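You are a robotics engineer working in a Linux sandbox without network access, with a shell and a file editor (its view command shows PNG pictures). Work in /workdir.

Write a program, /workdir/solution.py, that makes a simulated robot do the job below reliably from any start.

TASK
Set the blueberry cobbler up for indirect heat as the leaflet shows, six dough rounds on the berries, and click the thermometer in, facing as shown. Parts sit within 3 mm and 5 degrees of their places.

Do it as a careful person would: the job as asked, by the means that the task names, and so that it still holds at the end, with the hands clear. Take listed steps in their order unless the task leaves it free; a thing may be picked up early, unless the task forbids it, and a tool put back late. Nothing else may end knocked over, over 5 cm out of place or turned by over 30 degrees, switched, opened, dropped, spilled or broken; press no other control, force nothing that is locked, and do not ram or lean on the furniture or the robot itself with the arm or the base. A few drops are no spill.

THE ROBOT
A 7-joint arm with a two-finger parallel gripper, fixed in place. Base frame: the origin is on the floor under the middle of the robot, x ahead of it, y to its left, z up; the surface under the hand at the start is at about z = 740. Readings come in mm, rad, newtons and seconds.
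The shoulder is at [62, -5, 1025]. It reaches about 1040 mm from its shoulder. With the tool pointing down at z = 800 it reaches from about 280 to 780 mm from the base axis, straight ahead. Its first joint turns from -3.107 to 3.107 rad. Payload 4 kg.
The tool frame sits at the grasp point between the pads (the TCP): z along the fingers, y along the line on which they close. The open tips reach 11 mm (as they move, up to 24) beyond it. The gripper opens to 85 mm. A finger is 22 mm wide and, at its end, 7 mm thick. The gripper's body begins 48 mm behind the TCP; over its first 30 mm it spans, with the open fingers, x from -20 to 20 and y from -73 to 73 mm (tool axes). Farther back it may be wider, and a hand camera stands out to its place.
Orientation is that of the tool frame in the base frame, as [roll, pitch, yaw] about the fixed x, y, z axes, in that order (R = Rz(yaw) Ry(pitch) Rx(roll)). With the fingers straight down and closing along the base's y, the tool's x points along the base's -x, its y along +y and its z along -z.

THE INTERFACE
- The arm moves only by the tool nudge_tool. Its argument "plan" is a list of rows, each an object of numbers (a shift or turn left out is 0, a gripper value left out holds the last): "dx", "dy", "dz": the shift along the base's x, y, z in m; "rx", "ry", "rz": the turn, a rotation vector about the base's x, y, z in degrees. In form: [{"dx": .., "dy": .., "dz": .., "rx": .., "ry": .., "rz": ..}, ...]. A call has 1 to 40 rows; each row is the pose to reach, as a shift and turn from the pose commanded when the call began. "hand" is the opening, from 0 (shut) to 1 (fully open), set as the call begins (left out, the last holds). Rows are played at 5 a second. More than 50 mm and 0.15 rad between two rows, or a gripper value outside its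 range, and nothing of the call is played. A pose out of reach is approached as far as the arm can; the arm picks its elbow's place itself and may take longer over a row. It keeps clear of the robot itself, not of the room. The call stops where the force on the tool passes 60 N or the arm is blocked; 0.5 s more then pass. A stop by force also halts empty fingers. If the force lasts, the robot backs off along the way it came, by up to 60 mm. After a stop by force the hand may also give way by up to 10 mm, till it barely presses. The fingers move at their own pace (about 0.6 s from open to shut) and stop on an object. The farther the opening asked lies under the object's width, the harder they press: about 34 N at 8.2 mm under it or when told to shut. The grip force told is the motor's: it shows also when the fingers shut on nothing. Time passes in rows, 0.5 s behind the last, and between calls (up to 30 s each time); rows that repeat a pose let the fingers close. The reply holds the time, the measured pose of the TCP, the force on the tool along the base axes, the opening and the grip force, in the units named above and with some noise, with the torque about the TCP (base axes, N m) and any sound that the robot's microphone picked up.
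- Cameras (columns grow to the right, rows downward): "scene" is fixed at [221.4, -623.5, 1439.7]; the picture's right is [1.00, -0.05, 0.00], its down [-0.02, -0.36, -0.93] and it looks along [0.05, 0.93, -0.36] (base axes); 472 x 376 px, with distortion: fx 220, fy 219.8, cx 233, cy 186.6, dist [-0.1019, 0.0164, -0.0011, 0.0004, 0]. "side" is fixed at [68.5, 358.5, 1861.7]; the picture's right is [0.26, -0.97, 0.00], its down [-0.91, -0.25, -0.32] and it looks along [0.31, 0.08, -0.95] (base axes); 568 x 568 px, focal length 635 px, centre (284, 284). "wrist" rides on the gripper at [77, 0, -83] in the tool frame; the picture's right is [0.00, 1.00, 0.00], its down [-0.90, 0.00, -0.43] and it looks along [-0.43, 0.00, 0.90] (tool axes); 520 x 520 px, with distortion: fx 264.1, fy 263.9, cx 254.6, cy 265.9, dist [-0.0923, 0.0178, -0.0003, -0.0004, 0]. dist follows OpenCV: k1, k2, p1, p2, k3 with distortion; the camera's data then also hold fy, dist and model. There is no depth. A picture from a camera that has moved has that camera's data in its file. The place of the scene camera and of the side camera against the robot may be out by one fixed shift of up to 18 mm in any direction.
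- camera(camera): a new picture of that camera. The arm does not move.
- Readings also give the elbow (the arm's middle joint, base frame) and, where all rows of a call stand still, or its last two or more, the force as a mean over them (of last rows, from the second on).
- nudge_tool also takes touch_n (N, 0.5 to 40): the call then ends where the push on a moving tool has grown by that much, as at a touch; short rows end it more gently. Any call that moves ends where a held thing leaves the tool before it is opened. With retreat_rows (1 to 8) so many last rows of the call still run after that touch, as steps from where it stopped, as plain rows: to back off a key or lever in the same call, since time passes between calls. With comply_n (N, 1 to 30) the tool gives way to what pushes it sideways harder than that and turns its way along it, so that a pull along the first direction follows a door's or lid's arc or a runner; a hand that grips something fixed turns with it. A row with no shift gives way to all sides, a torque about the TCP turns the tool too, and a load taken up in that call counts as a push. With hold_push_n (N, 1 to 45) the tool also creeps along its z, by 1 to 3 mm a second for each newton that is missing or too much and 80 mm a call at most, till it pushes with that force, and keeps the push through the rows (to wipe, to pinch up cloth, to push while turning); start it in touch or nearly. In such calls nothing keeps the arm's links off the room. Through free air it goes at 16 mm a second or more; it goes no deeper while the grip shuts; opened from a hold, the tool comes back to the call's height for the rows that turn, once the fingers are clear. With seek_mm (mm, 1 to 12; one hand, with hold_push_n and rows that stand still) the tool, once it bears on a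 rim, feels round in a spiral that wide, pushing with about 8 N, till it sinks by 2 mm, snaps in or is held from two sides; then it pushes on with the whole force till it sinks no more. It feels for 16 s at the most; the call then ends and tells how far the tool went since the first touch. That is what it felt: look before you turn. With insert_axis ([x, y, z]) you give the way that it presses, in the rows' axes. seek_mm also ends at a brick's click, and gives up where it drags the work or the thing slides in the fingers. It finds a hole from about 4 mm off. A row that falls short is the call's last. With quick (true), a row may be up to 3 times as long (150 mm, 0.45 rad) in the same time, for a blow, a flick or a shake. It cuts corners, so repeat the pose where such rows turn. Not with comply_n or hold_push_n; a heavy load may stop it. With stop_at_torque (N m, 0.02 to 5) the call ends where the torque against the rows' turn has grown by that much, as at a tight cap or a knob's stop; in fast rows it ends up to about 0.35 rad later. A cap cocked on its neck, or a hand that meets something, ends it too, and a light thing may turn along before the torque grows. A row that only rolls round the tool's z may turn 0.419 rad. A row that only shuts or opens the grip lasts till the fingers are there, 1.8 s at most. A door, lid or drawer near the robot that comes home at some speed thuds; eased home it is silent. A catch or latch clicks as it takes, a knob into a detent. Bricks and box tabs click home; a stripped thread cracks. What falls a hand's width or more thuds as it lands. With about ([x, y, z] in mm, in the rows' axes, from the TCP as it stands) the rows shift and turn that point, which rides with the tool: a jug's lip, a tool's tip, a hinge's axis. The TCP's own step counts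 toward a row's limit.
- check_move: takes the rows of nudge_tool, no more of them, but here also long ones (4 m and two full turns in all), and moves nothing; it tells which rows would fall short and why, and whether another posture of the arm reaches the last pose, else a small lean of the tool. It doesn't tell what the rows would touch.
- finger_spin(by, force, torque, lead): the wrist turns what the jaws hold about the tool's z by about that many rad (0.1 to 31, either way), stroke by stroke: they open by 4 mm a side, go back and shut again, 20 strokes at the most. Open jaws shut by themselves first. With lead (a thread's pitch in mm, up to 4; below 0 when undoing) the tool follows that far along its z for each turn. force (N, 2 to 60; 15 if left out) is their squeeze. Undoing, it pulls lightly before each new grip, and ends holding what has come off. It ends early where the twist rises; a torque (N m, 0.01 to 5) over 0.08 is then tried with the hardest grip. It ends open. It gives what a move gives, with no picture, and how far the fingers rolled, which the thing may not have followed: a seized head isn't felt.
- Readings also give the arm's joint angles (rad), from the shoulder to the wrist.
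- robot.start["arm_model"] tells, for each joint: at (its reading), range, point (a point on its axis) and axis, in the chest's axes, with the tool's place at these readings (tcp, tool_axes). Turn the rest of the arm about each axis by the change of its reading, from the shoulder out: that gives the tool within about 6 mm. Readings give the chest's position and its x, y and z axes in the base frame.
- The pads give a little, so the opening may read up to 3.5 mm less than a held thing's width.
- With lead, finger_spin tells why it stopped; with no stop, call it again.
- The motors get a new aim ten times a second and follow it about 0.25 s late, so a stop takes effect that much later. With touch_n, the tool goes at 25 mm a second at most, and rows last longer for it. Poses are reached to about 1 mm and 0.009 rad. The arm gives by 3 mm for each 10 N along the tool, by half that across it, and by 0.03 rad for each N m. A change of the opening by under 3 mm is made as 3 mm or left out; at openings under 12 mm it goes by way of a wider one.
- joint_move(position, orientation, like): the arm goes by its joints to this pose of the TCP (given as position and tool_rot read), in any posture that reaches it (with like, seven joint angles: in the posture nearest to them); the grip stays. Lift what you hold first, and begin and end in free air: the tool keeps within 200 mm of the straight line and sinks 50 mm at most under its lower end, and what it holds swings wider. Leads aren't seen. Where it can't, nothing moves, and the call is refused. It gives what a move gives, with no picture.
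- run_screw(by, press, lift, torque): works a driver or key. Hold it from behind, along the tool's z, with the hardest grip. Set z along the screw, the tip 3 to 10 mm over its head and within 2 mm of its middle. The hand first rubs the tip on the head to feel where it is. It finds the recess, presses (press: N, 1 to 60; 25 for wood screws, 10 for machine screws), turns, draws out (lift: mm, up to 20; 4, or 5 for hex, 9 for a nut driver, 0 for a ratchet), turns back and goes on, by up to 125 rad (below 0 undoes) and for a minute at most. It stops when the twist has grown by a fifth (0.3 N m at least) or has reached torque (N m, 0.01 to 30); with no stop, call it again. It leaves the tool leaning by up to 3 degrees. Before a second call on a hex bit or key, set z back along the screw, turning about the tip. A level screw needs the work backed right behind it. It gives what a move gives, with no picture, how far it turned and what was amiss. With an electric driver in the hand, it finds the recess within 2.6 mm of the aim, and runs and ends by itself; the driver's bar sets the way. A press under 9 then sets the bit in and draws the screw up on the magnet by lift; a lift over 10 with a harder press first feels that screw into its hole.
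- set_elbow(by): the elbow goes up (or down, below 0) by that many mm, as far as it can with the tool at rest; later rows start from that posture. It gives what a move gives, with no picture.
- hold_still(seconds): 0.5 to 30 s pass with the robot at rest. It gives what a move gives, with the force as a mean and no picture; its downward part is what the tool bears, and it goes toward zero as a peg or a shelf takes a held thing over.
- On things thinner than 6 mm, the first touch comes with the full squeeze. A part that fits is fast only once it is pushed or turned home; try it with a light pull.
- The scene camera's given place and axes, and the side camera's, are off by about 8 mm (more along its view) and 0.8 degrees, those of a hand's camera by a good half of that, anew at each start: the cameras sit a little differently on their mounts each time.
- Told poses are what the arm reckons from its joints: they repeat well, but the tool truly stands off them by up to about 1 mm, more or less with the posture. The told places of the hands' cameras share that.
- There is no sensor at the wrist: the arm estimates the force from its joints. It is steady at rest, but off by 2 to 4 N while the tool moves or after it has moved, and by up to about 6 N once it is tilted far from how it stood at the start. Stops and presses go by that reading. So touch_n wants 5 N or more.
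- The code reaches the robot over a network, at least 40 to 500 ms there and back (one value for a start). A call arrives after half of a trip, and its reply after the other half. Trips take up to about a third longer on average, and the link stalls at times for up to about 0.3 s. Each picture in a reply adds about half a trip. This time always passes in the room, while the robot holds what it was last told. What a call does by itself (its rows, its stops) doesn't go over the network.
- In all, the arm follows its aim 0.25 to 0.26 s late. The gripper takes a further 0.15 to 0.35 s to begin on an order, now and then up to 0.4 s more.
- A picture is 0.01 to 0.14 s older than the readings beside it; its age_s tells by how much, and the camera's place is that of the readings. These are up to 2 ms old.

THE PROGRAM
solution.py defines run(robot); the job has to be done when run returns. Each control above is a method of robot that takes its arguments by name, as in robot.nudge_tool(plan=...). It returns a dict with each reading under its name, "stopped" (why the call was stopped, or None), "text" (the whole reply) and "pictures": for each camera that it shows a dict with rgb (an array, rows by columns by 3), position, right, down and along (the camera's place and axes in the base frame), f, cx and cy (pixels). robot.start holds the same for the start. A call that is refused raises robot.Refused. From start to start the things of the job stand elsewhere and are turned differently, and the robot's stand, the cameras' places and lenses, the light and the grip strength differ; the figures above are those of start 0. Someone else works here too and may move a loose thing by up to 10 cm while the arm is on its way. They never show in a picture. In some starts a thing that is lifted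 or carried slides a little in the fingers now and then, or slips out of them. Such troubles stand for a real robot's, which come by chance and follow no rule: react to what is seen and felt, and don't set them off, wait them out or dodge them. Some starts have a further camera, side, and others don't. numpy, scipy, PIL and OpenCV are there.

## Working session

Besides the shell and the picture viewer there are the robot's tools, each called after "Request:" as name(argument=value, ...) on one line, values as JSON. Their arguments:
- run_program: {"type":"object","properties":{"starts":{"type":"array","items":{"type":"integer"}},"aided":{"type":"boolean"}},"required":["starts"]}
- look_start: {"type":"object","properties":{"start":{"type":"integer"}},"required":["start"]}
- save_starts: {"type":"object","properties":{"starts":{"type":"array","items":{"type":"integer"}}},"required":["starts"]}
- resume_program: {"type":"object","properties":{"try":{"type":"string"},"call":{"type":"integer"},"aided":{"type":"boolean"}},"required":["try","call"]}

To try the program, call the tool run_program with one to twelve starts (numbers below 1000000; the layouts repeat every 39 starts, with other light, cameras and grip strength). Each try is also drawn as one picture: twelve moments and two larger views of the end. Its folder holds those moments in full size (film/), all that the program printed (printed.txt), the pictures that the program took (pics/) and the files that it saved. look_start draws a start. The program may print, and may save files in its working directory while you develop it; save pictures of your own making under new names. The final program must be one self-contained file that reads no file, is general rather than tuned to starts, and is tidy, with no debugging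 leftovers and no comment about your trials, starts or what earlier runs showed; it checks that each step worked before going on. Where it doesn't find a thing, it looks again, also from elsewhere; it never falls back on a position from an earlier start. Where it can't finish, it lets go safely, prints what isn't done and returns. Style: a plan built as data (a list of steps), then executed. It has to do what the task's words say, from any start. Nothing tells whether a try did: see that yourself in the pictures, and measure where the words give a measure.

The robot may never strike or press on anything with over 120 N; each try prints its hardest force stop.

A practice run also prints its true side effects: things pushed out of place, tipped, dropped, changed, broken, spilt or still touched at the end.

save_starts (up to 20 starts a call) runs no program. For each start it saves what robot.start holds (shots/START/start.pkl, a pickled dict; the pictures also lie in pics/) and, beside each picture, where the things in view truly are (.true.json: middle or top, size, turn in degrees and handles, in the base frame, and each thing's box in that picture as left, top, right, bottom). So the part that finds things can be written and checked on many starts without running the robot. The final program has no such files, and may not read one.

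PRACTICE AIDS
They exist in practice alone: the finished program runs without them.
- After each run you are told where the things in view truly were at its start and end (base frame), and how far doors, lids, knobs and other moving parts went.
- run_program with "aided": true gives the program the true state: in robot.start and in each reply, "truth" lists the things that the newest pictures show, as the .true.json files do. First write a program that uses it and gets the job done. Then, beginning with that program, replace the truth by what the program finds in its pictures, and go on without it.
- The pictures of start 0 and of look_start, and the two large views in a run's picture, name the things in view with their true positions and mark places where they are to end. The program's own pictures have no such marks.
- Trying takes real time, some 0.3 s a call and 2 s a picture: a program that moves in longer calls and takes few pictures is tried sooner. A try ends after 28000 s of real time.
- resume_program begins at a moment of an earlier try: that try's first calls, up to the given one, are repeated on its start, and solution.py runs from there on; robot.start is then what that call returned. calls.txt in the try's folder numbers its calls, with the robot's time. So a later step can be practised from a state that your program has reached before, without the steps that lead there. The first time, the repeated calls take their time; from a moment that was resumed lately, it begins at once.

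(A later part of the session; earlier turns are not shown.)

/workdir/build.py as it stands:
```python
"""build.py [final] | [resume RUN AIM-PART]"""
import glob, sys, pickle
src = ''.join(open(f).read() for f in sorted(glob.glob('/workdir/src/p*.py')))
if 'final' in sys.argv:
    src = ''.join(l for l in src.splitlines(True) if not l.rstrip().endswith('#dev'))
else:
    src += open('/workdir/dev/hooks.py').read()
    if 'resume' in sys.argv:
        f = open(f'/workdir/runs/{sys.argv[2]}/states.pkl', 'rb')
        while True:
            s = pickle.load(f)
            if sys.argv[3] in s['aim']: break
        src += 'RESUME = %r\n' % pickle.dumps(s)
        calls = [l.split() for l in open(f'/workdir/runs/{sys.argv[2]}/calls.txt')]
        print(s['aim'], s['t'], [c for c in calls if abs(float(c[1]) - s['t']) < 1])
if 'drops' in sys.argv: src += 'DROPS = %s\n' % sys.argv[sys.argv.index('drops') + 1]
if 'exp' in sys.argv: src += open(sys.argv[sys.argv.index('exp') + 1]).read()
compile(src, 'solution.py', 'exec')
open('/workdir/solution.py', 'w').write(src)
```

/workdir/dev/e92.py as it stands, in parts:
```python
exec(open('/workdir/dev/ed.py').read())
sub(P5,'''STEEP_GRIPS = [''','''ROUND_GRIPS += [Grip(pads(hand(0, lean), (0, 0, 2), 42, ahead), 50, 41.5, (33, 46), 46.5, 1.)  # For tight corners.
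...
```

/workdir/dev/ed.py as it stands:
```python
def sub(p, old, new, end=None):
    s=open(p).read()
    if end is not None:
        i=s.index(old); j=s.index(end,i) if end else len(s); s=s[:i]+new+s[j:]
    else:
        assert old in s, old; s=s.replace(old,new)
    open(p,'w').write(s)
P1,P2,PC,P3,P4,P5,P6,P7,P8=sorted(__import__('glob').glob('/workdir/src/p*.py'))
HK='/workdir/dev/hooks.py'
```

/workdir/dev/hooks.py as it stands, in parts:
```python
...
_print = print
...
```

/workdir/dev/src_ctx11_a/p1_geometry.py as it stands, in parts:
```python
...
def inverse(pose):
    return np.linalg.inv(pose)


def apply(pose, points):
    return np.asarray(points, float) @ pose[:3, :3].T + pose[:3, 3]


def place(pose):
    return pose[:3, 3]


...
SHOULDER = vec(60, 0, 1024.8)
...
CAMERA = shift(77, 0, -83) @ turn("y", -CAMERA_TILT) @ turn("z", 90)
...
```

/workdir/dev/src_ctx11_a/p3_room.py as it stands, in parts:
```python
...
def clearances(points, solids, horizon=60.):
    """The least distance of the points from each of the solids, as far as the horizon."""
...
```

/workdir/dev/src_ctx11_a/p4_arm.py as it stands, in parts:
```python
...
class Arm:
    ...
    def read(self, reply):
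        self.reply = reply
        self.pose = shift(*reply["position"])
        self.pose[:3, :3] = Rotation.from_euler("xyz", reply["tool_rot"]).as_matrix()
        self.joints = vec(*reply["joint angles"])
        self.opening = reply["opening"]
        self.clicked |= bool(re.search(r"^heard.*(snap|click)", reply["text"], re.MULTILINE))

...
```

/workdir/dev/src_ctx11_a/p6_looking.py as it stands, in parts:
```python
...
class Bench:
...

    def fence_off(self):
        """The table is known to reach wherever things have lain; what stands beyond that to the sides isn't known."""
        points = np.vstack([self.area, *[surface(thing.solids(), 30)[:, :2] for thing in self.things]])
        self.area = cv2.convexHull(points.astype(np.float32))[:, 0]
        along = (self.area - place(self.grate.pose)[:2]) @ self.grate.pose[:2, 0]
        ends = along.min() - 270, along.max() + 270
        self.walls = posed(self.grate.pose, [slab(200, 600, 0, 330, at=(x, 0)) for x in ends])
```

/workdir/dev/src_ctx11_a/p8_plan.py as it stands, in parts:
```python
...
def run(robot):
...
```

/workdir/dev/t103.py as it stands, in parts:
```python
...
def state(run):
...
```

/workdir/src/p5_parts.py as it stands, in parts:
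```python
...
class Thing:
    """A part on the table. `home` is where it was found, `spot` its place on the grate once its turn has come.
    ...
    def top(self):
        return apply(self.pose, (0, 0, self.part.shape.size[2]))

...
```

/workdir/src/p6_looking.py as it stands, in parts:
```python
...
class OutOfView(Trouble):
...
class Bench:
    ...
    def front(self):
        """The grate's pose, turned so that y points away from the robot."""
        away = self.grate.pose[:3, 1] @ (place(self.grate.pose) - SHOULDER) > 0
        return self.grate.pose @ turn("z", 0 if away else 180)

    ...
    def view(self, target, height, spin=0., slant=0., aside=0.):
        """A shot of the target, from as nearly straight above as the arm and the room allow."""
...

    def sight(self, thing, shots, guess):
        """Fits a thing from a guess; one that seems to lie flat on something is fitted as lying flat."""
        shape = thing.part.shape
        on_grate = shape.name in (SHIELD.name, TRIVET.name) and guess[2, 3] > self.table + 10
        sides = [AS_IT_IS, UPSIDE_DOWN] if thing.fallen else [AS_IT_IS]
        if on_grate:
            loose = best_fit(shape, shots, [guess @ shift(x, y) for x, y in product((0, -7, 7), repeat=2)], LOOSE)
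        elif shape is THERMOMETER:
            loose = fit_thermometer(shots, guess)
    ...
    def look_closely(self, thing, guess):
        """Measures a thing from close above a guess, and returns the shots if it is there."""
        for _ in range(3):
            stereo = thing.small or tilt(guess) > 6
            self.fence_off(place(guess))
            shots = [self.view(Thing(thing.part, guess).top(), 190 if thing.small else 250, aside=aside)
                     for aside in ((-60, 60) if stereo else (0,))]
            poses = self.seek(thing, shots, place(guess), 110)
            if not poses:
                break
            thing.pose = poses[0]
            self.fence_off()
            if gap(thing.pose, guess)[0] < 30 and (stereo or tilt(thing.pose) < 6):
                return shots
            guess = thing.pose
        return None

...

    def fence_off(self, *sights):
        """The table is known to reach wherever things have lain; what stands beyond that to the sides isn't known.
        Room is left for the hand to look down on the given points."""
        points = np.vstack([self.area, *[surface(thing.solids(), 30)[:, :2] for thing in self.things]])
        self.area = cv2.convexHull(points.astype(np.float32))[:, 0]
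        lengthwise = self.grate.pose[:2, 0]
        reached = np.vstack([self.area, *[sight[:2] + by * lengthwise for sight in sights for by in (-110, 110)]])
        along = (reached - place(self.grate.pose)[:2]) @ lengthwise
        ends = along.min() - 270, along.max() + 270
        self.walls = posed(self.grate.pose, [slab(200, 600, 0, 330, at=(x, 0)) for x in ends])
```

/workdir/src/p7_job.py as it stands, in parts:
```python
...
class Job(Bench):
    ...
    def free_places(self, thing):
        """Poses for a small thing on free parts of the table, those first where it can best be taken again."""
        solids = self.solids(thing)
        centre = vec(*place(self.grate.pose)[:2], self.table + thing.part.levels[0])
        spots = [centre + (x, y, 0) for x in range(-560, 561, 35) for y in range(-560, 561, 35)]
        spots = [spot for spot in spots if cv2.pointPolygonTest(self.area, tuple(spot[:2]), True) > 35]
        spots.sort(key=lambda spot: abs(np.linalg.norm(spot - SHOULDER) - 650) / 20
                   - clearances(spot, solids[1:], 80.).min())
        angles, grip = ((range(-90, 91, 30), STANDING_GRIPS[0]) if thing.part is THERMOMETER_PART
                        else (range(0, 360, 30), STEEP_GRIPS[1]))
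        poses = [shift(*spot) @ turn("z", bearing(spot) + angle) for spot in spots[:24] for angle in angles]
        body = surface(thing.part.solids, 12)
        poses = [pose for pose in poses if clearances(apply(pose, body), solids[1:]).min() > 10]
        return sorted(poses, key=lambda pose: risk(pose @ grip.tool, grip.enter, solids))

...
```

View /workdir/dev/v2.png

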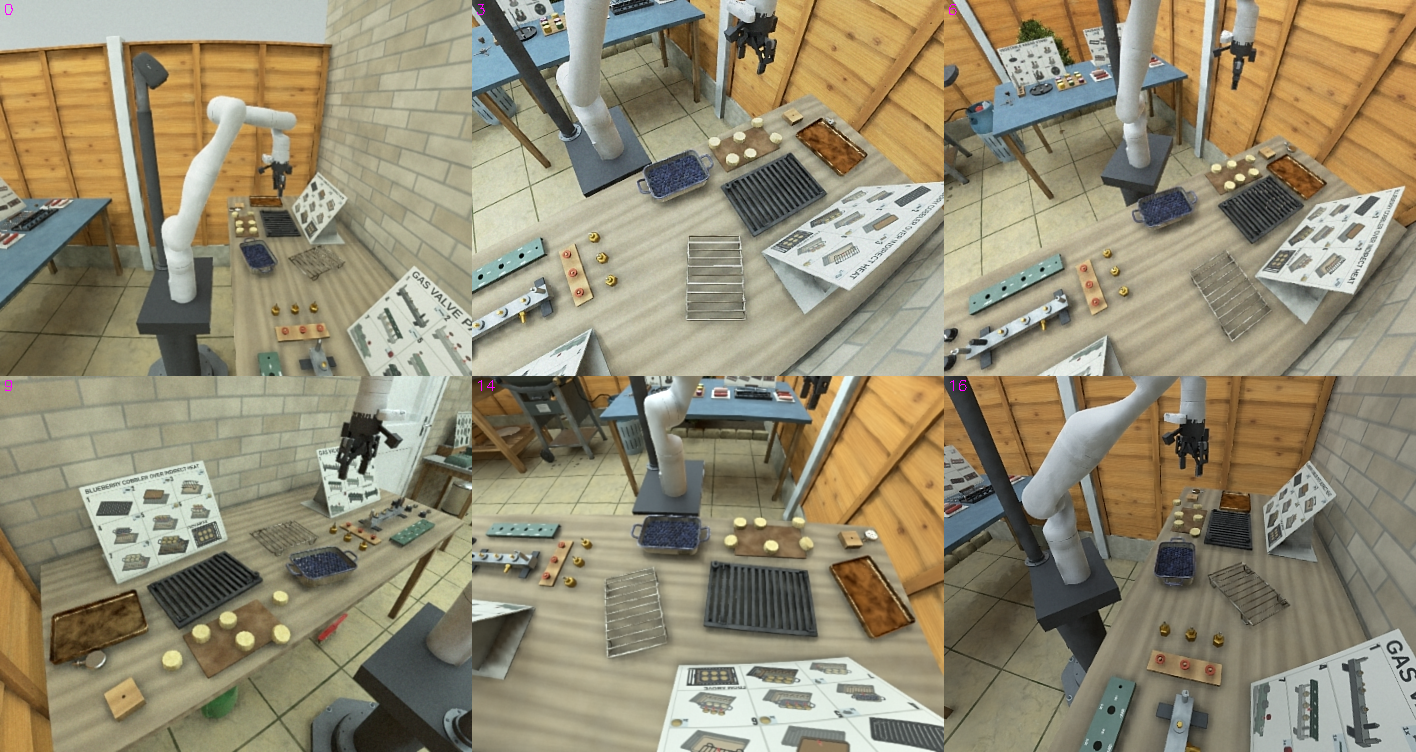

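```bash
cd /workdir; python3 - <<'E'
exec(open('/workdir/dev/ed.py').read())
sub(P6,'''            self.fence_off(place(guess))
''','')
sub(P6,'''    def fence_off(self, *sights):
        """The table is known to reach wherever things have lain; what stands beyond that to the sides isn't known.
        Room is left for the hand to look down on the given points."""
''','''    def fence_off(self):
        """The table is known to reach wherever things have lain; what stands beyond that to the sides isn't known."""
''')
sub(P6,'''        lengthwise = self.grate.pose[:2, 0]
        reached = np.vstack([self.area, *[sight[:2] + by * lengthwise for sight in sights for by in (-110, 110)]])
        along = (reached - place(self.grate.pose)[:2]) @ lengthwise
''','''        along = (self.area - place(self.grate.pose)[:2]) @ self.grate.pose[:2, 0]
''')
sub(P6,'''            shots = [self.view(Thing(thing.part, guess).top(), 190 if thing.small else 250, aside=aside)
                     for aside in ((-60, 60) if stereo else (0,))]
''','''            shots = self.close_views(Thing(thing.part, guess).top(), 190 if thing.small else 250, stereo)
''')
sub(P6,'''    def sight(self, thing, shots, guess):''','''    def close_views(self, target, height, stereo):
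        """One shot of the target, or two from side by side. Where there is no room above it, they are taken aslant."""
        for middle in 0, 50, -50, 100, -100, 170, -170:
            with suppress(OutOfView):
                return [self.view(target, height + .8 * abs(middle), aside=middle + aside)
                        for aside in ((-60, 60) if stereo else (0,))]
        raise OutOfView("there is no way to look there")

    def sight(self, thing, shots, guess):''')
sub(P7,'''        spots = [spot for spot in spots if cv2.pointPolygonTest(self.area, tuple(spot[:2]), True) > 35]
''','''        spots = [spot for spot in spots if cv2.pointPolygonTest(self.area, tuple(spot[:2]), True) > 35
                 and clearances(spot, self.walls, 200.).min() > 160]
''')
E
cat > dev/t106.py <<'E'
"""can a round near the fence be looked at closely?"""
exec(open('/workdir/dev/t103.py').read().split("def fits")[0])
from types import SimpleNamespace as NS
def one(run):
    j=state(run); j.arm=NS(opening=50,shoot=lambda:j.at); j.travel=lambda t:setattr(j,'at',t)
    F=j.front(); al=apply(inverse(F),np.c_[j.area,np.full(len(j.area),740)])[:,0]; out=[]
    for y in (150,50,-50,-150,-250):
        row=''
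        for x in [al.min()+d for d in (-20,20,60,100)]+[al.max()+d for d in (-100,-60,-20,20,60)]:
            p=apply(F,(x,y,32))
            if np.hypot(*(p-SHOULDER)[:2])>950: row+=' '; continue
            try:
                T=j.close_views(p,190,True); e=[apply(t,place(CAMERA)) for t in T]
                ang=max(np.degrees(np.arctan(abs((inverse(t@CAMERA)@np.r_[p,1])[:2]/(inverse(t@CAMERA)@np.r_[p,1])[2]))).max() for t in T)
                row+=str(int(ang/10))
            except OutOfView: row+='#'
        out.append(row[:4]+'.'+row[4:])
    return run[-8:],int(al.min()),int(al.max()),out
if __name__=='__main__':
    from multiprocessing import Pool
    with Pool(2) as p:
        for r in p.map(one,sys.argv[1:]): _print(*r)
E
grep -n "^CAMERA" -A3 src/p*.py; time python3 dev/t106.py 059_start43 059_start45 059_start47 059_start53 059_start55 059_start56 059_start60 059_start61
```

```text
src/p1_geometry.py:116:CAMERA_TILT = 25.5
src/p1_geometry.py:117:CAMERA = shift(77, 0, -83) @ turn("y", -CAMERA_TILT) @ turn("z", 90)
src/p1_geometry.py-118-
src/p1_geometry.py-119-
src/p1_geometry.py-120-def bearing(point):
_start43 -427 436 ['  11.11122', '1111.11122', '1111.11122', '1111.11122', '1111.11112']
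_start45 -413 461 [' 111.11122', '1111.11122', '1111.11122', '1111.11122', '1111.22222']
_start47 -394 483 ['    .11223', '   1.11223', ' 111.11223', '1111.12223', '1111.12333']
_start53 -443 446 [' 111.11222', '1111.11222', '1111.11222', '1111.21222', '1111.22333']
_start55 -410 511 ['    .11223', '  11.11222', ' 111.11222', '1111.11222', '1111.12333']
_start56 -366 500 ['  11.11223', '1111.11222', '1112.11222', '1111.22332', '1111.22333']
_start60 -383 461 ['    .11223', '   1.11223', ' 111.11223', '1111.11223', '1111.21333']
_start61 -395 546 ['   1.11222', ' 111.11222', '1111.11222', '1111.12222', '1111.21333']
real	0m9.722s
user	0m18.434s
sys	0m0.082s
```

```bash
cd /workdir; python3 build.py final; python3 dev/lint.py; python3 build.py exp dev/x_zone.py
```

```text
1415 123 thing.pose = closer @ UPSIDE_DOWN if thing.part is ROUND_PART and closer[:3, 2] @ before[:3, 2] < 0 else closer
```

Request:
run_program(starts=[48,55,60,61,47,39,41,42,50,64], aided=true)

```text
start 48: the program ran to its end; ended at 1283 s after 642 calls; force stops 0; side effects: cb round1 on the floor; picture: runs/060_start48/film.png
truly, at the start (base frame, mm): iron baking grate middle [587.0, 384.0, 757.0], turned -85.0 degrees; heat shield middle [603.0, 690.0, 750.0], turned 84.0 degrees; wire trivet middle [651.0, 12.0, 755.0], turned -95.0 degrees; blueberry dish middle [442.0, 42.0, 766.0], turned 75.0 degrees; dough round middle [405.0, 568.0, 750.0], turned 140.0 degrees; dough round middle [356.0, 405.0, 758.0], turned -67.0 degrees; dough round middle [324.0, 322.0, 757.0], turned 13.0 degrees; dough round middle [430.0, 481.0, 758.0], turned -21.0 degrees; dough round middle [430.0, 405.0, 758.0], turned 2.0 degrees; dough round middle [420.0, 238.0,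 750.0], turned -30.0 degrees; grate thermometer middle [503.0, 732.0, 748.0], turned -19.0 degrees; gas valve middle [515.0, -200.0, 764.0], turned -73.0 degrees; gas valve middle [585.0, -200.0, 764.0], turned -56.0 degrees; gas valve middle [445.0, -200.0, 764.0], turned -90.0 degrees; sealing washer middle [515.0, -285.0, 762.0], turned -90.0 degrees; sealing washer middle [573.0, -285.0, 762.0], turned -90.0 degrees
truly, at the end (base frame, mm): iron baking grate middle [587.0, 384.0, 757.0], turned -85.0 degrees; heat shield middle [585.0, 397.0, 767.0], turned 95.0 degrees; wire trivet middle [586.0, 396.0, 776.0], turned -84.0 degrees; blueberry dish middle [586.0, 397.0, 817.0], turned -85.0 degrees; dough round middle [564.0, 339.0, 835.0], turned 93.0 degrees; dough round middle [-1354.0, -803.0, 10.0], turned -86.0 degrees; dough round middle [554.0, 451.0, 835.0], turned 133.0 degrees; dough round middle [619.0, 342.0, 835.0], turned -164.0 degrees; dough round middle [614.0, 399.0, 835.0], turned 127.0 degrees; dough round middle [558.0, 395.0, 835.0], turned -128.0 degrees; grate thermometer middle [503.0, 732.0, 748.0], turned -19.0 degrees; floured board middle [393.0, 405.0, 744.0], turned -90.0 degrees; wooden block middle [374.0, 683.0, 751.0], turned -82.0 degrees; leaflet middle [849.0, 407.0, 873.0], turned -86.0 degrees
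back left dough round: ough round isn't to be found
gone
Done.

start 55: the program ran to its end; ended at 942 s after 470 calls; force stops 0; side effects: none; picture: runs/060_start55/film.png
truly, at the start (base frame, mm): iron baking grate middle [709.0, -54.0, 757.0], turned -135.0 degrees; heat shield middle [933.0, 139.0, 750.0], turned -136.0 degrees; wire trivet middle [488.0, -369.0, 755.0], turned -95.0 degrees; blueberry dish middle [368.0, -149.0, 766.0], turned -126.0 degrees; dough round middle [647.0, 287.0, 750.0], turned -62.0 degrees; dough round middle [572.0, 149.0, 758.0], turned 51.0 degrees; dough round middle [526.0, 77.0, 758.0], turned -91.0 degrees; dough round middle [707.0, 179.0, 755.0], turned -134.0 degrees; dough round middle [632.0, 76.0, 758.0], turned -45.0 degrees; dough round middle [548.0, -16.0, 756.0], turned -125.0 degrees; grate thermometer middle [844.0, 355.0, 748.0], turned -126.0 degrees; floured board middle [607.0, 103.0, 744.0], turned -137.0 degrees; wooden block middle [750.0, 290.0, 751.0], turned -135.0 degrees
truly, at the end (base frame, mm): iron baking grate middle [709.0, -54.0, 757.0], turned -135.0 degrees; heat shield middle [721.0, -44.0, 767.0], turned -135.0 degrees; wire trivet middle [720.0, -45.0, 776.0], turned -136.0 degrees; blueberry dish middle [721.0, -43.0, 817.0], turned 45.0 degrees; dough round middle [739.0, -64.0, 835.0], turned -124.0 degrees; dough round middle [660.0, -64.0, 835.0], turned 174.0 degrees; dough round middle [739.0, 17.0, 835.0], turned -101.0 degrees; dough round middle [701.0, -24.0, 835.0], turned 52.0 degrees; dough round middle [780.0, -25.0, 835.0], turned -36.0 degrees; dough round middle [701.0, -103.0, 835.0], turned 155.0 degrees; grate thermometer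 middle [844.0, 355.0, 748.0], turned -126.0 degrees; floured board middle [607.0, 103.0, 744.0], turned -137.0 degrees; leaflet middle [934.0, -194.0, 873.0], turned -138.0 degrees; wooden block middle [750.0, 290.0, 751.0], turned -135.0 degrees
Done.

start 60: the program ran to its end; ended at 654 s after 351 calls; force stops 0; side effects: cb round2 on the floor; cb round5 on the floor; picture: runs/060_start60/film.png
truly, at the start (base frame, mm): iron baking grate middle [732.0, -23.0, 757.0], turned -135.0 degrees; heat shield middle [973.0, 144.0, 750.0], turned -54.0 degrees; wire trivet middle [491.0, -271.0, 755.0], turned -140.0 degrees; blueberry dish middle [386.0, -136.0, 766.0], turned 48.0 degrees; dough round middle [664.0, 248.0, 756.0], turned 69.0 degrees; dough round middle [588.0, 151.0, 758.0], turned -112.0 degrees; dough round middle [485.0, 81.0, 756.0], turned 165.0 degrees; dough round middle [717.0, 168.0, 758.0], turned 48.0 degrees; dough round middle [640.0, 98.0, 758.0], turned -43.0 degrees; dough round middle [586.0, 45.0, 758.0], turned -20.0 degrees; grate thermometer middle [826.0, 372.0, 748.0], turned 114.0 degrees; floured board middle [614.0, 125.0, 744.0], turned -135.0 degrees
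truly, at the end (base frame, mm): iron baking grate middle [732.0, -23.0, 757.0], turned -135.0 degrees; heat shield middle [743.0, -14.0, 767.0], turned -135.0 degrees; wire trivet middle [743.0, -13.0, 776.0], turned -135.0 degrees; blueberry dish middle [743.0, -13.0, 817.0], turned -135.0 degrees; dough round middle [763.0, 47.0, 835.0], turned 52.0 degrees; dough round middle [803.0, 6.0, 835.0], turned -126.0 degrees; dough round middle [-404.0, 1394.0, 10.0], turned 74.0 degrees; dough round middle [723.0, -72.0, 835.0], turned -139.0 degrees; dough round middle [762.0, -33.0, 835.0], turned -66.0 degrees; dough round middle [318.0, 461.0, 10.0], turned -174.0 degrees; grate thermometer middle [826.0, 372.0, 748.0], turned 114.0 degrees; floured board middle [614.0, 125.0, 744.0], turned -135.0 degrees; wooden block middle [750.0, 290.0, 751.0], turned -135.0 degrees; leaflet middle [812.0, -266.0, 873.0], turned -138.0 degrees
front middle dough round: ough round isn't to be found
gone
front right dough round: ough round isn't to be found
gone
Done.

start 61: the program ran to its end; ended at 542 s after 225 calls; force stops 0; side effects: none; picture: runs/060_start61/film.png
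truly, at the start (base frame, mm): iron baking grate middle [486.0, 443.0, 757.0], turned -88.0 degrees; heat shield middle [448.0, 744.0, 750.0], turned 7.0 degrees; wire trivet middle [529.0, 53.0, 755.0], turned -114.0 degrees; blueberry dish middle [315.0, 21.0, 766.0], turned 99.0 degrees; dough round middle [254.0, 810.0, 750.0], turned 155.0 degrees; dough round middle [256.0, 455.0, 758.0], turned -67.0 degrees; dough round middle [245.0, 360.0, 758.0], turned -144.0 degrees; dough round middle [324.0, 558.0, 758.0], turned 91.0 degrees; dough round middle [459.0, 245.0, 750.0], turned -153.0 degrees; dough round middle [324.0, 325.0, 755.0], turned -109.0 degrees; grate thermometer middle [231.0, 540.0, 755.0], turned 160.0 degrees; floured board middle [293.0, 455.0, 744.0], turned -90.0 degrees; wooden block middle [275.0, 685.0, 751.0], turned -90.0 degrees
truly, at the end (base frame, mm): iron baking grate middle [486.0, 443.0, 757.0], turned -88.0 degrees; heat shield middle [486.0, 457.0, 767.0], turned 91.0 degrees; wire trivet middle [487.0, 457.0, 776.0], turned -89.0 degrees; blueberry dish middle [487.0, 457.0, 817.0], turned -88.0 degrees; dough round middle [376.0, 535.0, 760.0], turned 41.0 degrees; dough round middle [256.0, 455.0, 758.0], turned -67.0 degrees; dough round middle [245.0, 360.0, 758.0], turned -144.0 degrees; dough round middle [322.0, 559.0, 758.0], turned 92.0 degrees; dough round middle [459.0, 245.0, 750.0], turned -153.0 degrees; dough round middle [324.0, 325.0, 755.0], turned -109.0 degrees; grate thermometer middle [231.0, 540.0, 755.0], turned 160.0 degrees; floured board middle [293.0, 455.0, 744.0], turned -90.0 degrees; wooden block middle [275.0, 685.0, 751.0], turned -90.0 degrees; leaflet middle [713.0, 430.0,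 873.0], turned -91.0 degrees
front middle dough round: ugh round isn't where it was
front middle dough round: ugh round isn't where it was
front middle dough round: ugh round isn't where it was
front middle dough round: ugh round isn't where it was
front middle dough round: ugh round isn't where it was
front middle dough round: ugh round isn't where it was
front middle dough round: ugh round isn't where it was
Not done: the front middle dough round; the front left dough round; the front right dough round; the back middle dough round; the back left dough round; the back right dough round; a look over the six rounds.

start 47: the program ran to its end; ended at 989 s after 493 calls; force stops 0; side effects: none; picture: runs/060_start47/film.png
truly, at the start (base frame, mm): iron baking grate middle [544.0, 455.0, 757.0], turned -91.0 degrees; heat shield middle [528.0, 754.0, 750.0], turned -171.0 degrees; wire trivet middle [583.0, 100.0, 755.0], turned -72.0 degrees; blueberry dish middle [368.0, 150.0, 766.0], turned -87.0 degrees; dough round middle [311.0, 513.0, 758.0], turned -142.0 degrees; dough round middle [397.0, 416.0, 758.0], turned 27.0 degrees; dough round middle [307.0, 330.0, 758.0], turned 75.0 degrees; dough round middle [398.0, 495.0, 758.0], turned -20.0 degrees; dough round middle [324.0, 814.0, 750.0], turned 112.0 degrees; dough round middle [400.0, 344.0, 758.0], turned 26.0 degrees; grate thermometer middle [381.0, 551.0, 753.0], turned -175.0 degrees; floured board middle [362.0, 419.0, 744.0], turned -89.0 degrees
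truly, at the end (base frame, mm): iron baking grate middle [544.0, 455.0, 757.0], turned -91.0 degrees; heat shield middle [545.0, 468.0, 767.0], turned -91.0 degrees; wire trivet middle [546.0, 468.0, 776.0], turned -91.0 degrees; blueberry dish middle [545.0, 468.0, 817.0], turned 89.0 degrees; dough round middle [515.0, 412.0, 835.0], turned 66.0 degrees; dough round middle [573.0, 467.0, 835.0], turned -164.0 degrees; dough round middle [519.0, 525.0, 835.0], turned -159.0 degrees; dough round middle [572.0, 411.0, 835.0], turned -104.0 degrees; dough round middle [518.0, 468.0, 835.0], turned 3.0 degrees; dough round middle [575.0, 522.0, 835.0], turned 64.0 degrees; grate thermometer middle [380.0, 551.0, 753.0], turned -175.0 degrees; floured board middle [362.0, 419.0, 744.0], turned -89.0 degrees; leaflet middle [803.0, 478.0, 873.0], turned -98.0 degrees; wooden block middle [325.0, 685.0, 751.0], turned -90.0 degrees
Done.

start 39: the program ran to its end; ended at 862 s after 438 calls; force stops 0; side effects: none; picture: runs/060_start39/film.png
truly, at the start (base frame, mm): iron baking grate middle [545.0, 508.0, 757.0], turned -91.0 degrees; heat shield middle [521.0, 812.0, 750.0], turned 176.0 degrees; wire trivet middle [638.0, 142.0, 755.0], turned -156.0 degrees; blueberry dish middle [369.0, 182.0, 766.0], turned -77.0 degrees; dough round middle [288.0, 606.0, 758.0], turned 1.0 degrees; dough round middle [308.0, 491.0, 758.0], turned -68.0 degrees; dough round middle [307.0, 415.0, 758.0], turned -45.0 degrees; dough round middle [388.0, 617.0, 755.0], turned 38.0 degrees; dough round middle [382.0, 491.0, 758.0], turned 1.0 degrees; dough round middle [381.0, 415.0, 758.0], turned 24.0 degrees; grate thermometer middle [289.0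, 696.0, 748.0], turned -92.0 degrees; gas valve middle [535.0, -100.0, 764.0], turned -56.0 degrees; gas valve middle [465.0, -100.0, 764.0], turned -73.0 degrees; gas valve middle [395.0, -100.0, 764.0], turned -90.0 degrees; sealing washer middle [523.0, -185.0, 762.0], turned -90.0 degrees
truly, at the end (base frame, mm): iron baking grate middle [545.0, 508.0, 757.0], turned -91.0 degrees; heat shield middle [546.0, 522.0, 767.0], turned 89.0 degrees; wire trivet middle [546.0, 523.0, 776.0], turned -91.0 degrees; blueberry dish middle [545.0, 522.0, 817.0], turned 89.0 degrees; dough round middle [518.0, 524.0, 835.0], turned -52.0 degrees; dough round middle [574.0, 522.0, 835.0], turned -108.0 degrees; dough round middle [572.0, 465.0, 835.0], turned -118.0 degrees; dough round middle [518.0, 579.0, 835.0], turned 81.0 degrees; dough round middle [516.0, 467.0, 835.0], turned 44.0 degrees; dough round middle [575.0, 578.0, 835.0], turned 103.0 degrees; grate thermometer middle [289.0, 696.0, 748.0], turned -92.0 degrees; floured board middle [345.0, 491.0, 744.0], turned -91.0 degrees; leaflet middle [772.0, 498.0, 873.0], turned -93.0 degrees; wooden block middle [325.0, 735.0, 751.0], turned -90.0 degrees
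Done.

start 41: the program ran to its end; ended at 1157 s after 503 calls; force stops 0; side effects: none; picture: runs/060_start41/film.png
truly, at the start (base frame, mm): iron baking grate middle [497.0, 439.0, 757.0], turned -92.0 degrees; heat shield middle [477.0, 698.0, 750.0], turned 0.0 degrees; wire trivet middle [508.0, 102.0, 755.0], turned -86.0 degrees; blueberry dish middle [315.0, 121.0, 766.0], turned -76.0 degrees; dough round middle [245.0, 613.0, 750.0], turned 101.0 degrees; dough round middle [228.0, 446.0, 758.0], turned 12.0 degrees; dough round middle [250.0, 365.0, 758.0], turned -44.0 degrees; dough round middle [321.0, 509.0, 758.0], turned 98.0 degrees; dough round middle [324.0, 441.0, 758.0], turned 2.0 degrees; dough round middle [327.0, 318.0, 756.0], turned 55.0 degrees; grate thermometer middle [288.0, 808.0, 748.0], turned 145.0 degrees; floured board middle [287.0, 441.0, 744.0], turned -90.0 degrees; wooden block middle [275.0, 685.0, 751.0], turned -90.0 degrees
truly, at the end (base frame, mm): iron baking grate middle [497.0, 439.0, 757.0], turned -92.0 degrees; heat shield middle [497.0, 454.0, 767.0], turned 88.0 degrees; wire trivet middle [497.0, 454.0, 776.0], turned -92.0 degrees; blueberry dish middle [492.0, 455.0, 817.0], turned 89.0 degrees; dough round middle [245.0, 613.0, 750.0], turned 101.0 degrees; dough round middle [463.0, 400.0, 835.0], turned 129.0 degrees; dough round middle [463.0, 510.0, 835.0], turned -165.0 degrees; dough round middle [521.0, 452.0, 835.0], turned 42.0 degrees; dough round middle [533.0, 492.0, 847.0], turned -179.0 degrees; dough round middle [463.0, 454.0, 835.0], turned -4.0 degrees; grate thermometer middle [288.0, 808.0, 748.0], turned 145.0 degrees; floured board middle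 [287.0, 441.0, 744.0], turned -90.0 degrees; leaflet middle [747.0, 448.0, 873.0], turned -80.0 degrees; wooden block middle [275.0, 685.0, 751.0], turned -90.0 degrees
back left dough round: ough round isn't to be found
back left dough round: ough round isn't to be found
back left dough round: ough round isn't to be found
back left dough round: ough round isn't to be found
back left dough round: ough round isn't to be found
back left dough round: ough round isn't to be found
Not done: the back left dough round; the back right dough round; a look over the six rounds.

start 42: the program ran to its end; ended at 982 s after 430 calls; force stops 0; side effects: none; picture: runs/060_start42/film.png
truly, at the start (base frame, mm): iron baking grate middle [452.0, -446.0, 757.0], turned 177.0 degrees; heat shield middle [763.0, -410.0, 750.0], turned -86.0 degrees; wire trivet middle [146.0, -566.0, 755.0], turned -121.0 degrees; blueberry dish middle [204.0, -243.0, 766.0], turned 174.0 degrees; dough round middle [588.0, -182.0, 756.0], turned -6.0 degrees; dough round middle [481.0, -210.0, 758.0], turned -160.0 degrees; dough round middle [389.0, -185.0, 758.0], turned -49.0 degrees; dough round middle [598.0, -281.0, 757.0], turned 90.0 degrees; dough round middle [468.0, -293.0, 758.0], turned 88.0 degrees; dough round middle [401.0, -280.0, 758.0], turned -68.0 degrees; grate thermometer middle [841.0, -329.0, 767.0], turned 105.0 degrees
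truly, at the end (base frame, mm): iron baking grate middle [452.0, -446.0, 757.0], turned 177.0 degrees; heat shield middle [466.0, -447.0, 767.0], turned -3.0 degrees; wire trivet middle [466.0, -448.0, 776.0], turned 177.0 degrees; blueberry dish middle [465.0, -447.0, 817.0], turned -3.0 degrees; dough round middle [467.0, -419.0, 835.0], turned 3.0 degrees; dough round middle [465.0, -475.0, 835.0], turned 155.0 degrees; dough round middle [411.0, -416.0, 835.0], turned -66.0 degrees; dough round middle [522.0, -421.0, 835.0], turned 83.0 degrees; dough round middle [409.0, -471.0, 835.0], turned 170.0 degrees; dough round middle [521.0, -478.0, 835.0], turned 12.0 degrees; grate thermometer middle [260.0, -410.0, 748.0], turned -85.0 degrees; floured board middle [479.0, -247.0, 744.0], turned 177.0 degrees; leaflet middle [503.0, -680.0, 873.0], turned 179.0 degrees; wooden block middle [735.0, -225.0, 751.0], turned -180.0 degrees
Done.

start 50: the program ran to its end; ended at 1076 s after 519 calls; force stops 0; side effects: cb round5 on the floor; picture: runs/060_start50/film.png
truly, at the start (base frame, mm): iron baking grate middle [593.0, -449.0, 757.0], turned -179.0 degrees; heat shield middle [894.0, -420.0, 750.0], turned 0.0 degrees; wire trivet middle [240.0, -530.0, 755.0], turned -85.0 degrees; blueberry dish middle [281.0, -269.0, 766.0], turned -173.0 degrees; dough round middle [710.0, -207.0, 758.0], turned 115.0 degrees; dough round middle [605.0, -217.0, 758.0], turned -156.0 degrees; dough round middle [491.0, -194.0, 758.0], turned 32.0 degrees; dough round middle [682.0, -289.0, 758.0], turned -110.0 degrees; dough round middle [606.0, -291.0, 758.0], turned -87.0 degrees; dough round middle [530.0, -292.0, 758.0], turned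 -64.0 degrees; grate thermometer middle [794.0, -185.0, 748.0], turned -78.0 degrees
truly, at the end (base frame, mm): iron baking grate middle [593.0, -449.0, 757.0], turned -179.0 degrees; heat shield middle [608.0, -448.0, 767.0], turned 1.0 degrees; wire trivet middle [607.0, -449.0, 776.0], turned 1.0 degrees; blueberry dish middle [608.0, -448.0, 817.0], turned 1.0 degrees; dough round middle [552.0, -477.0, 835.0], turned 115.0 degrees; dough round middle [662.0, -420.0, 835.0], turned 155.0 degrees; dough round middle [607.0, -421.0, 835.0], turned 37.0 degrees; dough round middle [551.0, -420.0, 835.0], turned -117.0 degrees; dough round middle [608.0, -476.0, 835.0], turned -70.0 degrees; dough round middle [129.0, -777.0, 10.0], turned -155.0 degrees; grate thermometer middle [794.0, -185.0, 748.0], turned -78.0 degrees; floured board middle [605.0, -254.0, 744.0], turned -179.0 degrees; leaflet middle [589.0, -703.0, 873.0], turned -173.0 degrees; wooden block middle [835.0, -225.0, 751.0], turned -180.0 degrees
back left dough round: ough round isn't to be found
gone
Done.

start 64: the program ran to its end; ended at 1048 s after 555 calls; force stops 0; side effects: none; picture: runs/060_start64/film.png
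truly, at the start (base frame, mm): iron baking grate middle [535.0, -430.0, 757.0], turned -180.0 degrees; heat shield middle [818.0, -470.0, 750.0], turned 4.0 degrees; wire trivet middle [191.0, -533.0, 755.0], turned -118.0 degrees; blueberry dish middle [216.0, -254.0, 766.0], turned 176.0 degrees; dough round middle [717.0, -249.0, 750.0], turned 5.0 degrees; dough round middle [544.0, -185.0, 758.0], turned 68.0 degrees; dough round middle [414.0, -200.0, 750.0], turned -144.0 degrees; dough round middle [732.0, -337.0, 750.0], turned -22.0 degrees; dough round middle [555.0, -280.0, 758.0], turned -88.0 degrees; dough round middle [422.0, -285.0, 754.0], turned -27.0 degrees; grate thermometer middle [738.0, -155.0, 747.0], turned -22.0 degrees; floured board middle [555.0, -243.0, 744.0], turned -180.0 degrees; leaflet middle [556.0, -678.0, 873.0], turned 178.0 degrees
truly, at the end (base frame, mm): iron baking grate middle [535.0, -430.0, 757.0], turned -180.0 degrees; heat shield middle [550.0, -431.0, 767.0], turned 0.0 degrees; wire trivet middle [549.0, -430.0, 776.0], turned -180.0 degrees; blueberry dish middle [548.0, -429.0, 817.0], turned 0.0 degrees; dough round middle [493.0, -457.0, 835.0], turned -99.0 degrees; dough round middle [548.0, -402.0, 835.0], turned -22.0 degrees; dough round middle [604.0, -402.0, 835.0], turned -144.0 degrees; dough round middle [549.0, -457.0, 835.0], turned 123.0 degrees; dough round middle [492.0, -403.0, 835.0], turned -11.0 degrees; dough round middle [604.0, -458.0, 835.0], turned 71.0 degrees; grate thermometer middle [738.0, -155.0, 747.0], turned -22.0 degrees; floured board middle [555.0, -243.0, 744.0], turned 180.0 degrees; wooden block middle [785.0, -225.0, 751.0], turned -180.0 degrees; leaflet middle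 [556.0, -678.0, 873.0], turned 178.0 degrees
Done.
```

```bash
cd /workdir; ls; ls runs | tail -25; wc -l src/*.py
```

```text
build.py
dev
pics
runs
shots
solution.py
src
start0
058_start22
058_start4
058_start6
058_start8
058_start9
059_start43
059_start45
059_start47
059_start48
059_start49
059_start53
059_start55
059_start56
059_start60
059_start61
060_start39
060_start41
060_start42
060_start47
060_start48
060_start50
060_start55
060_start60
060_start61
060_start64
  162 src/p1_geometry.py
  514 src/p2_vision.py
   48 src/p2z_calib.py
   86 src/p3_room.py
   84 src/p4_arm.py
  124 src/p5_parts.py
  268 src/p6_looking.py
  580 src/p7_job.py
   44 src/p8_plan.py
 1910 total
```

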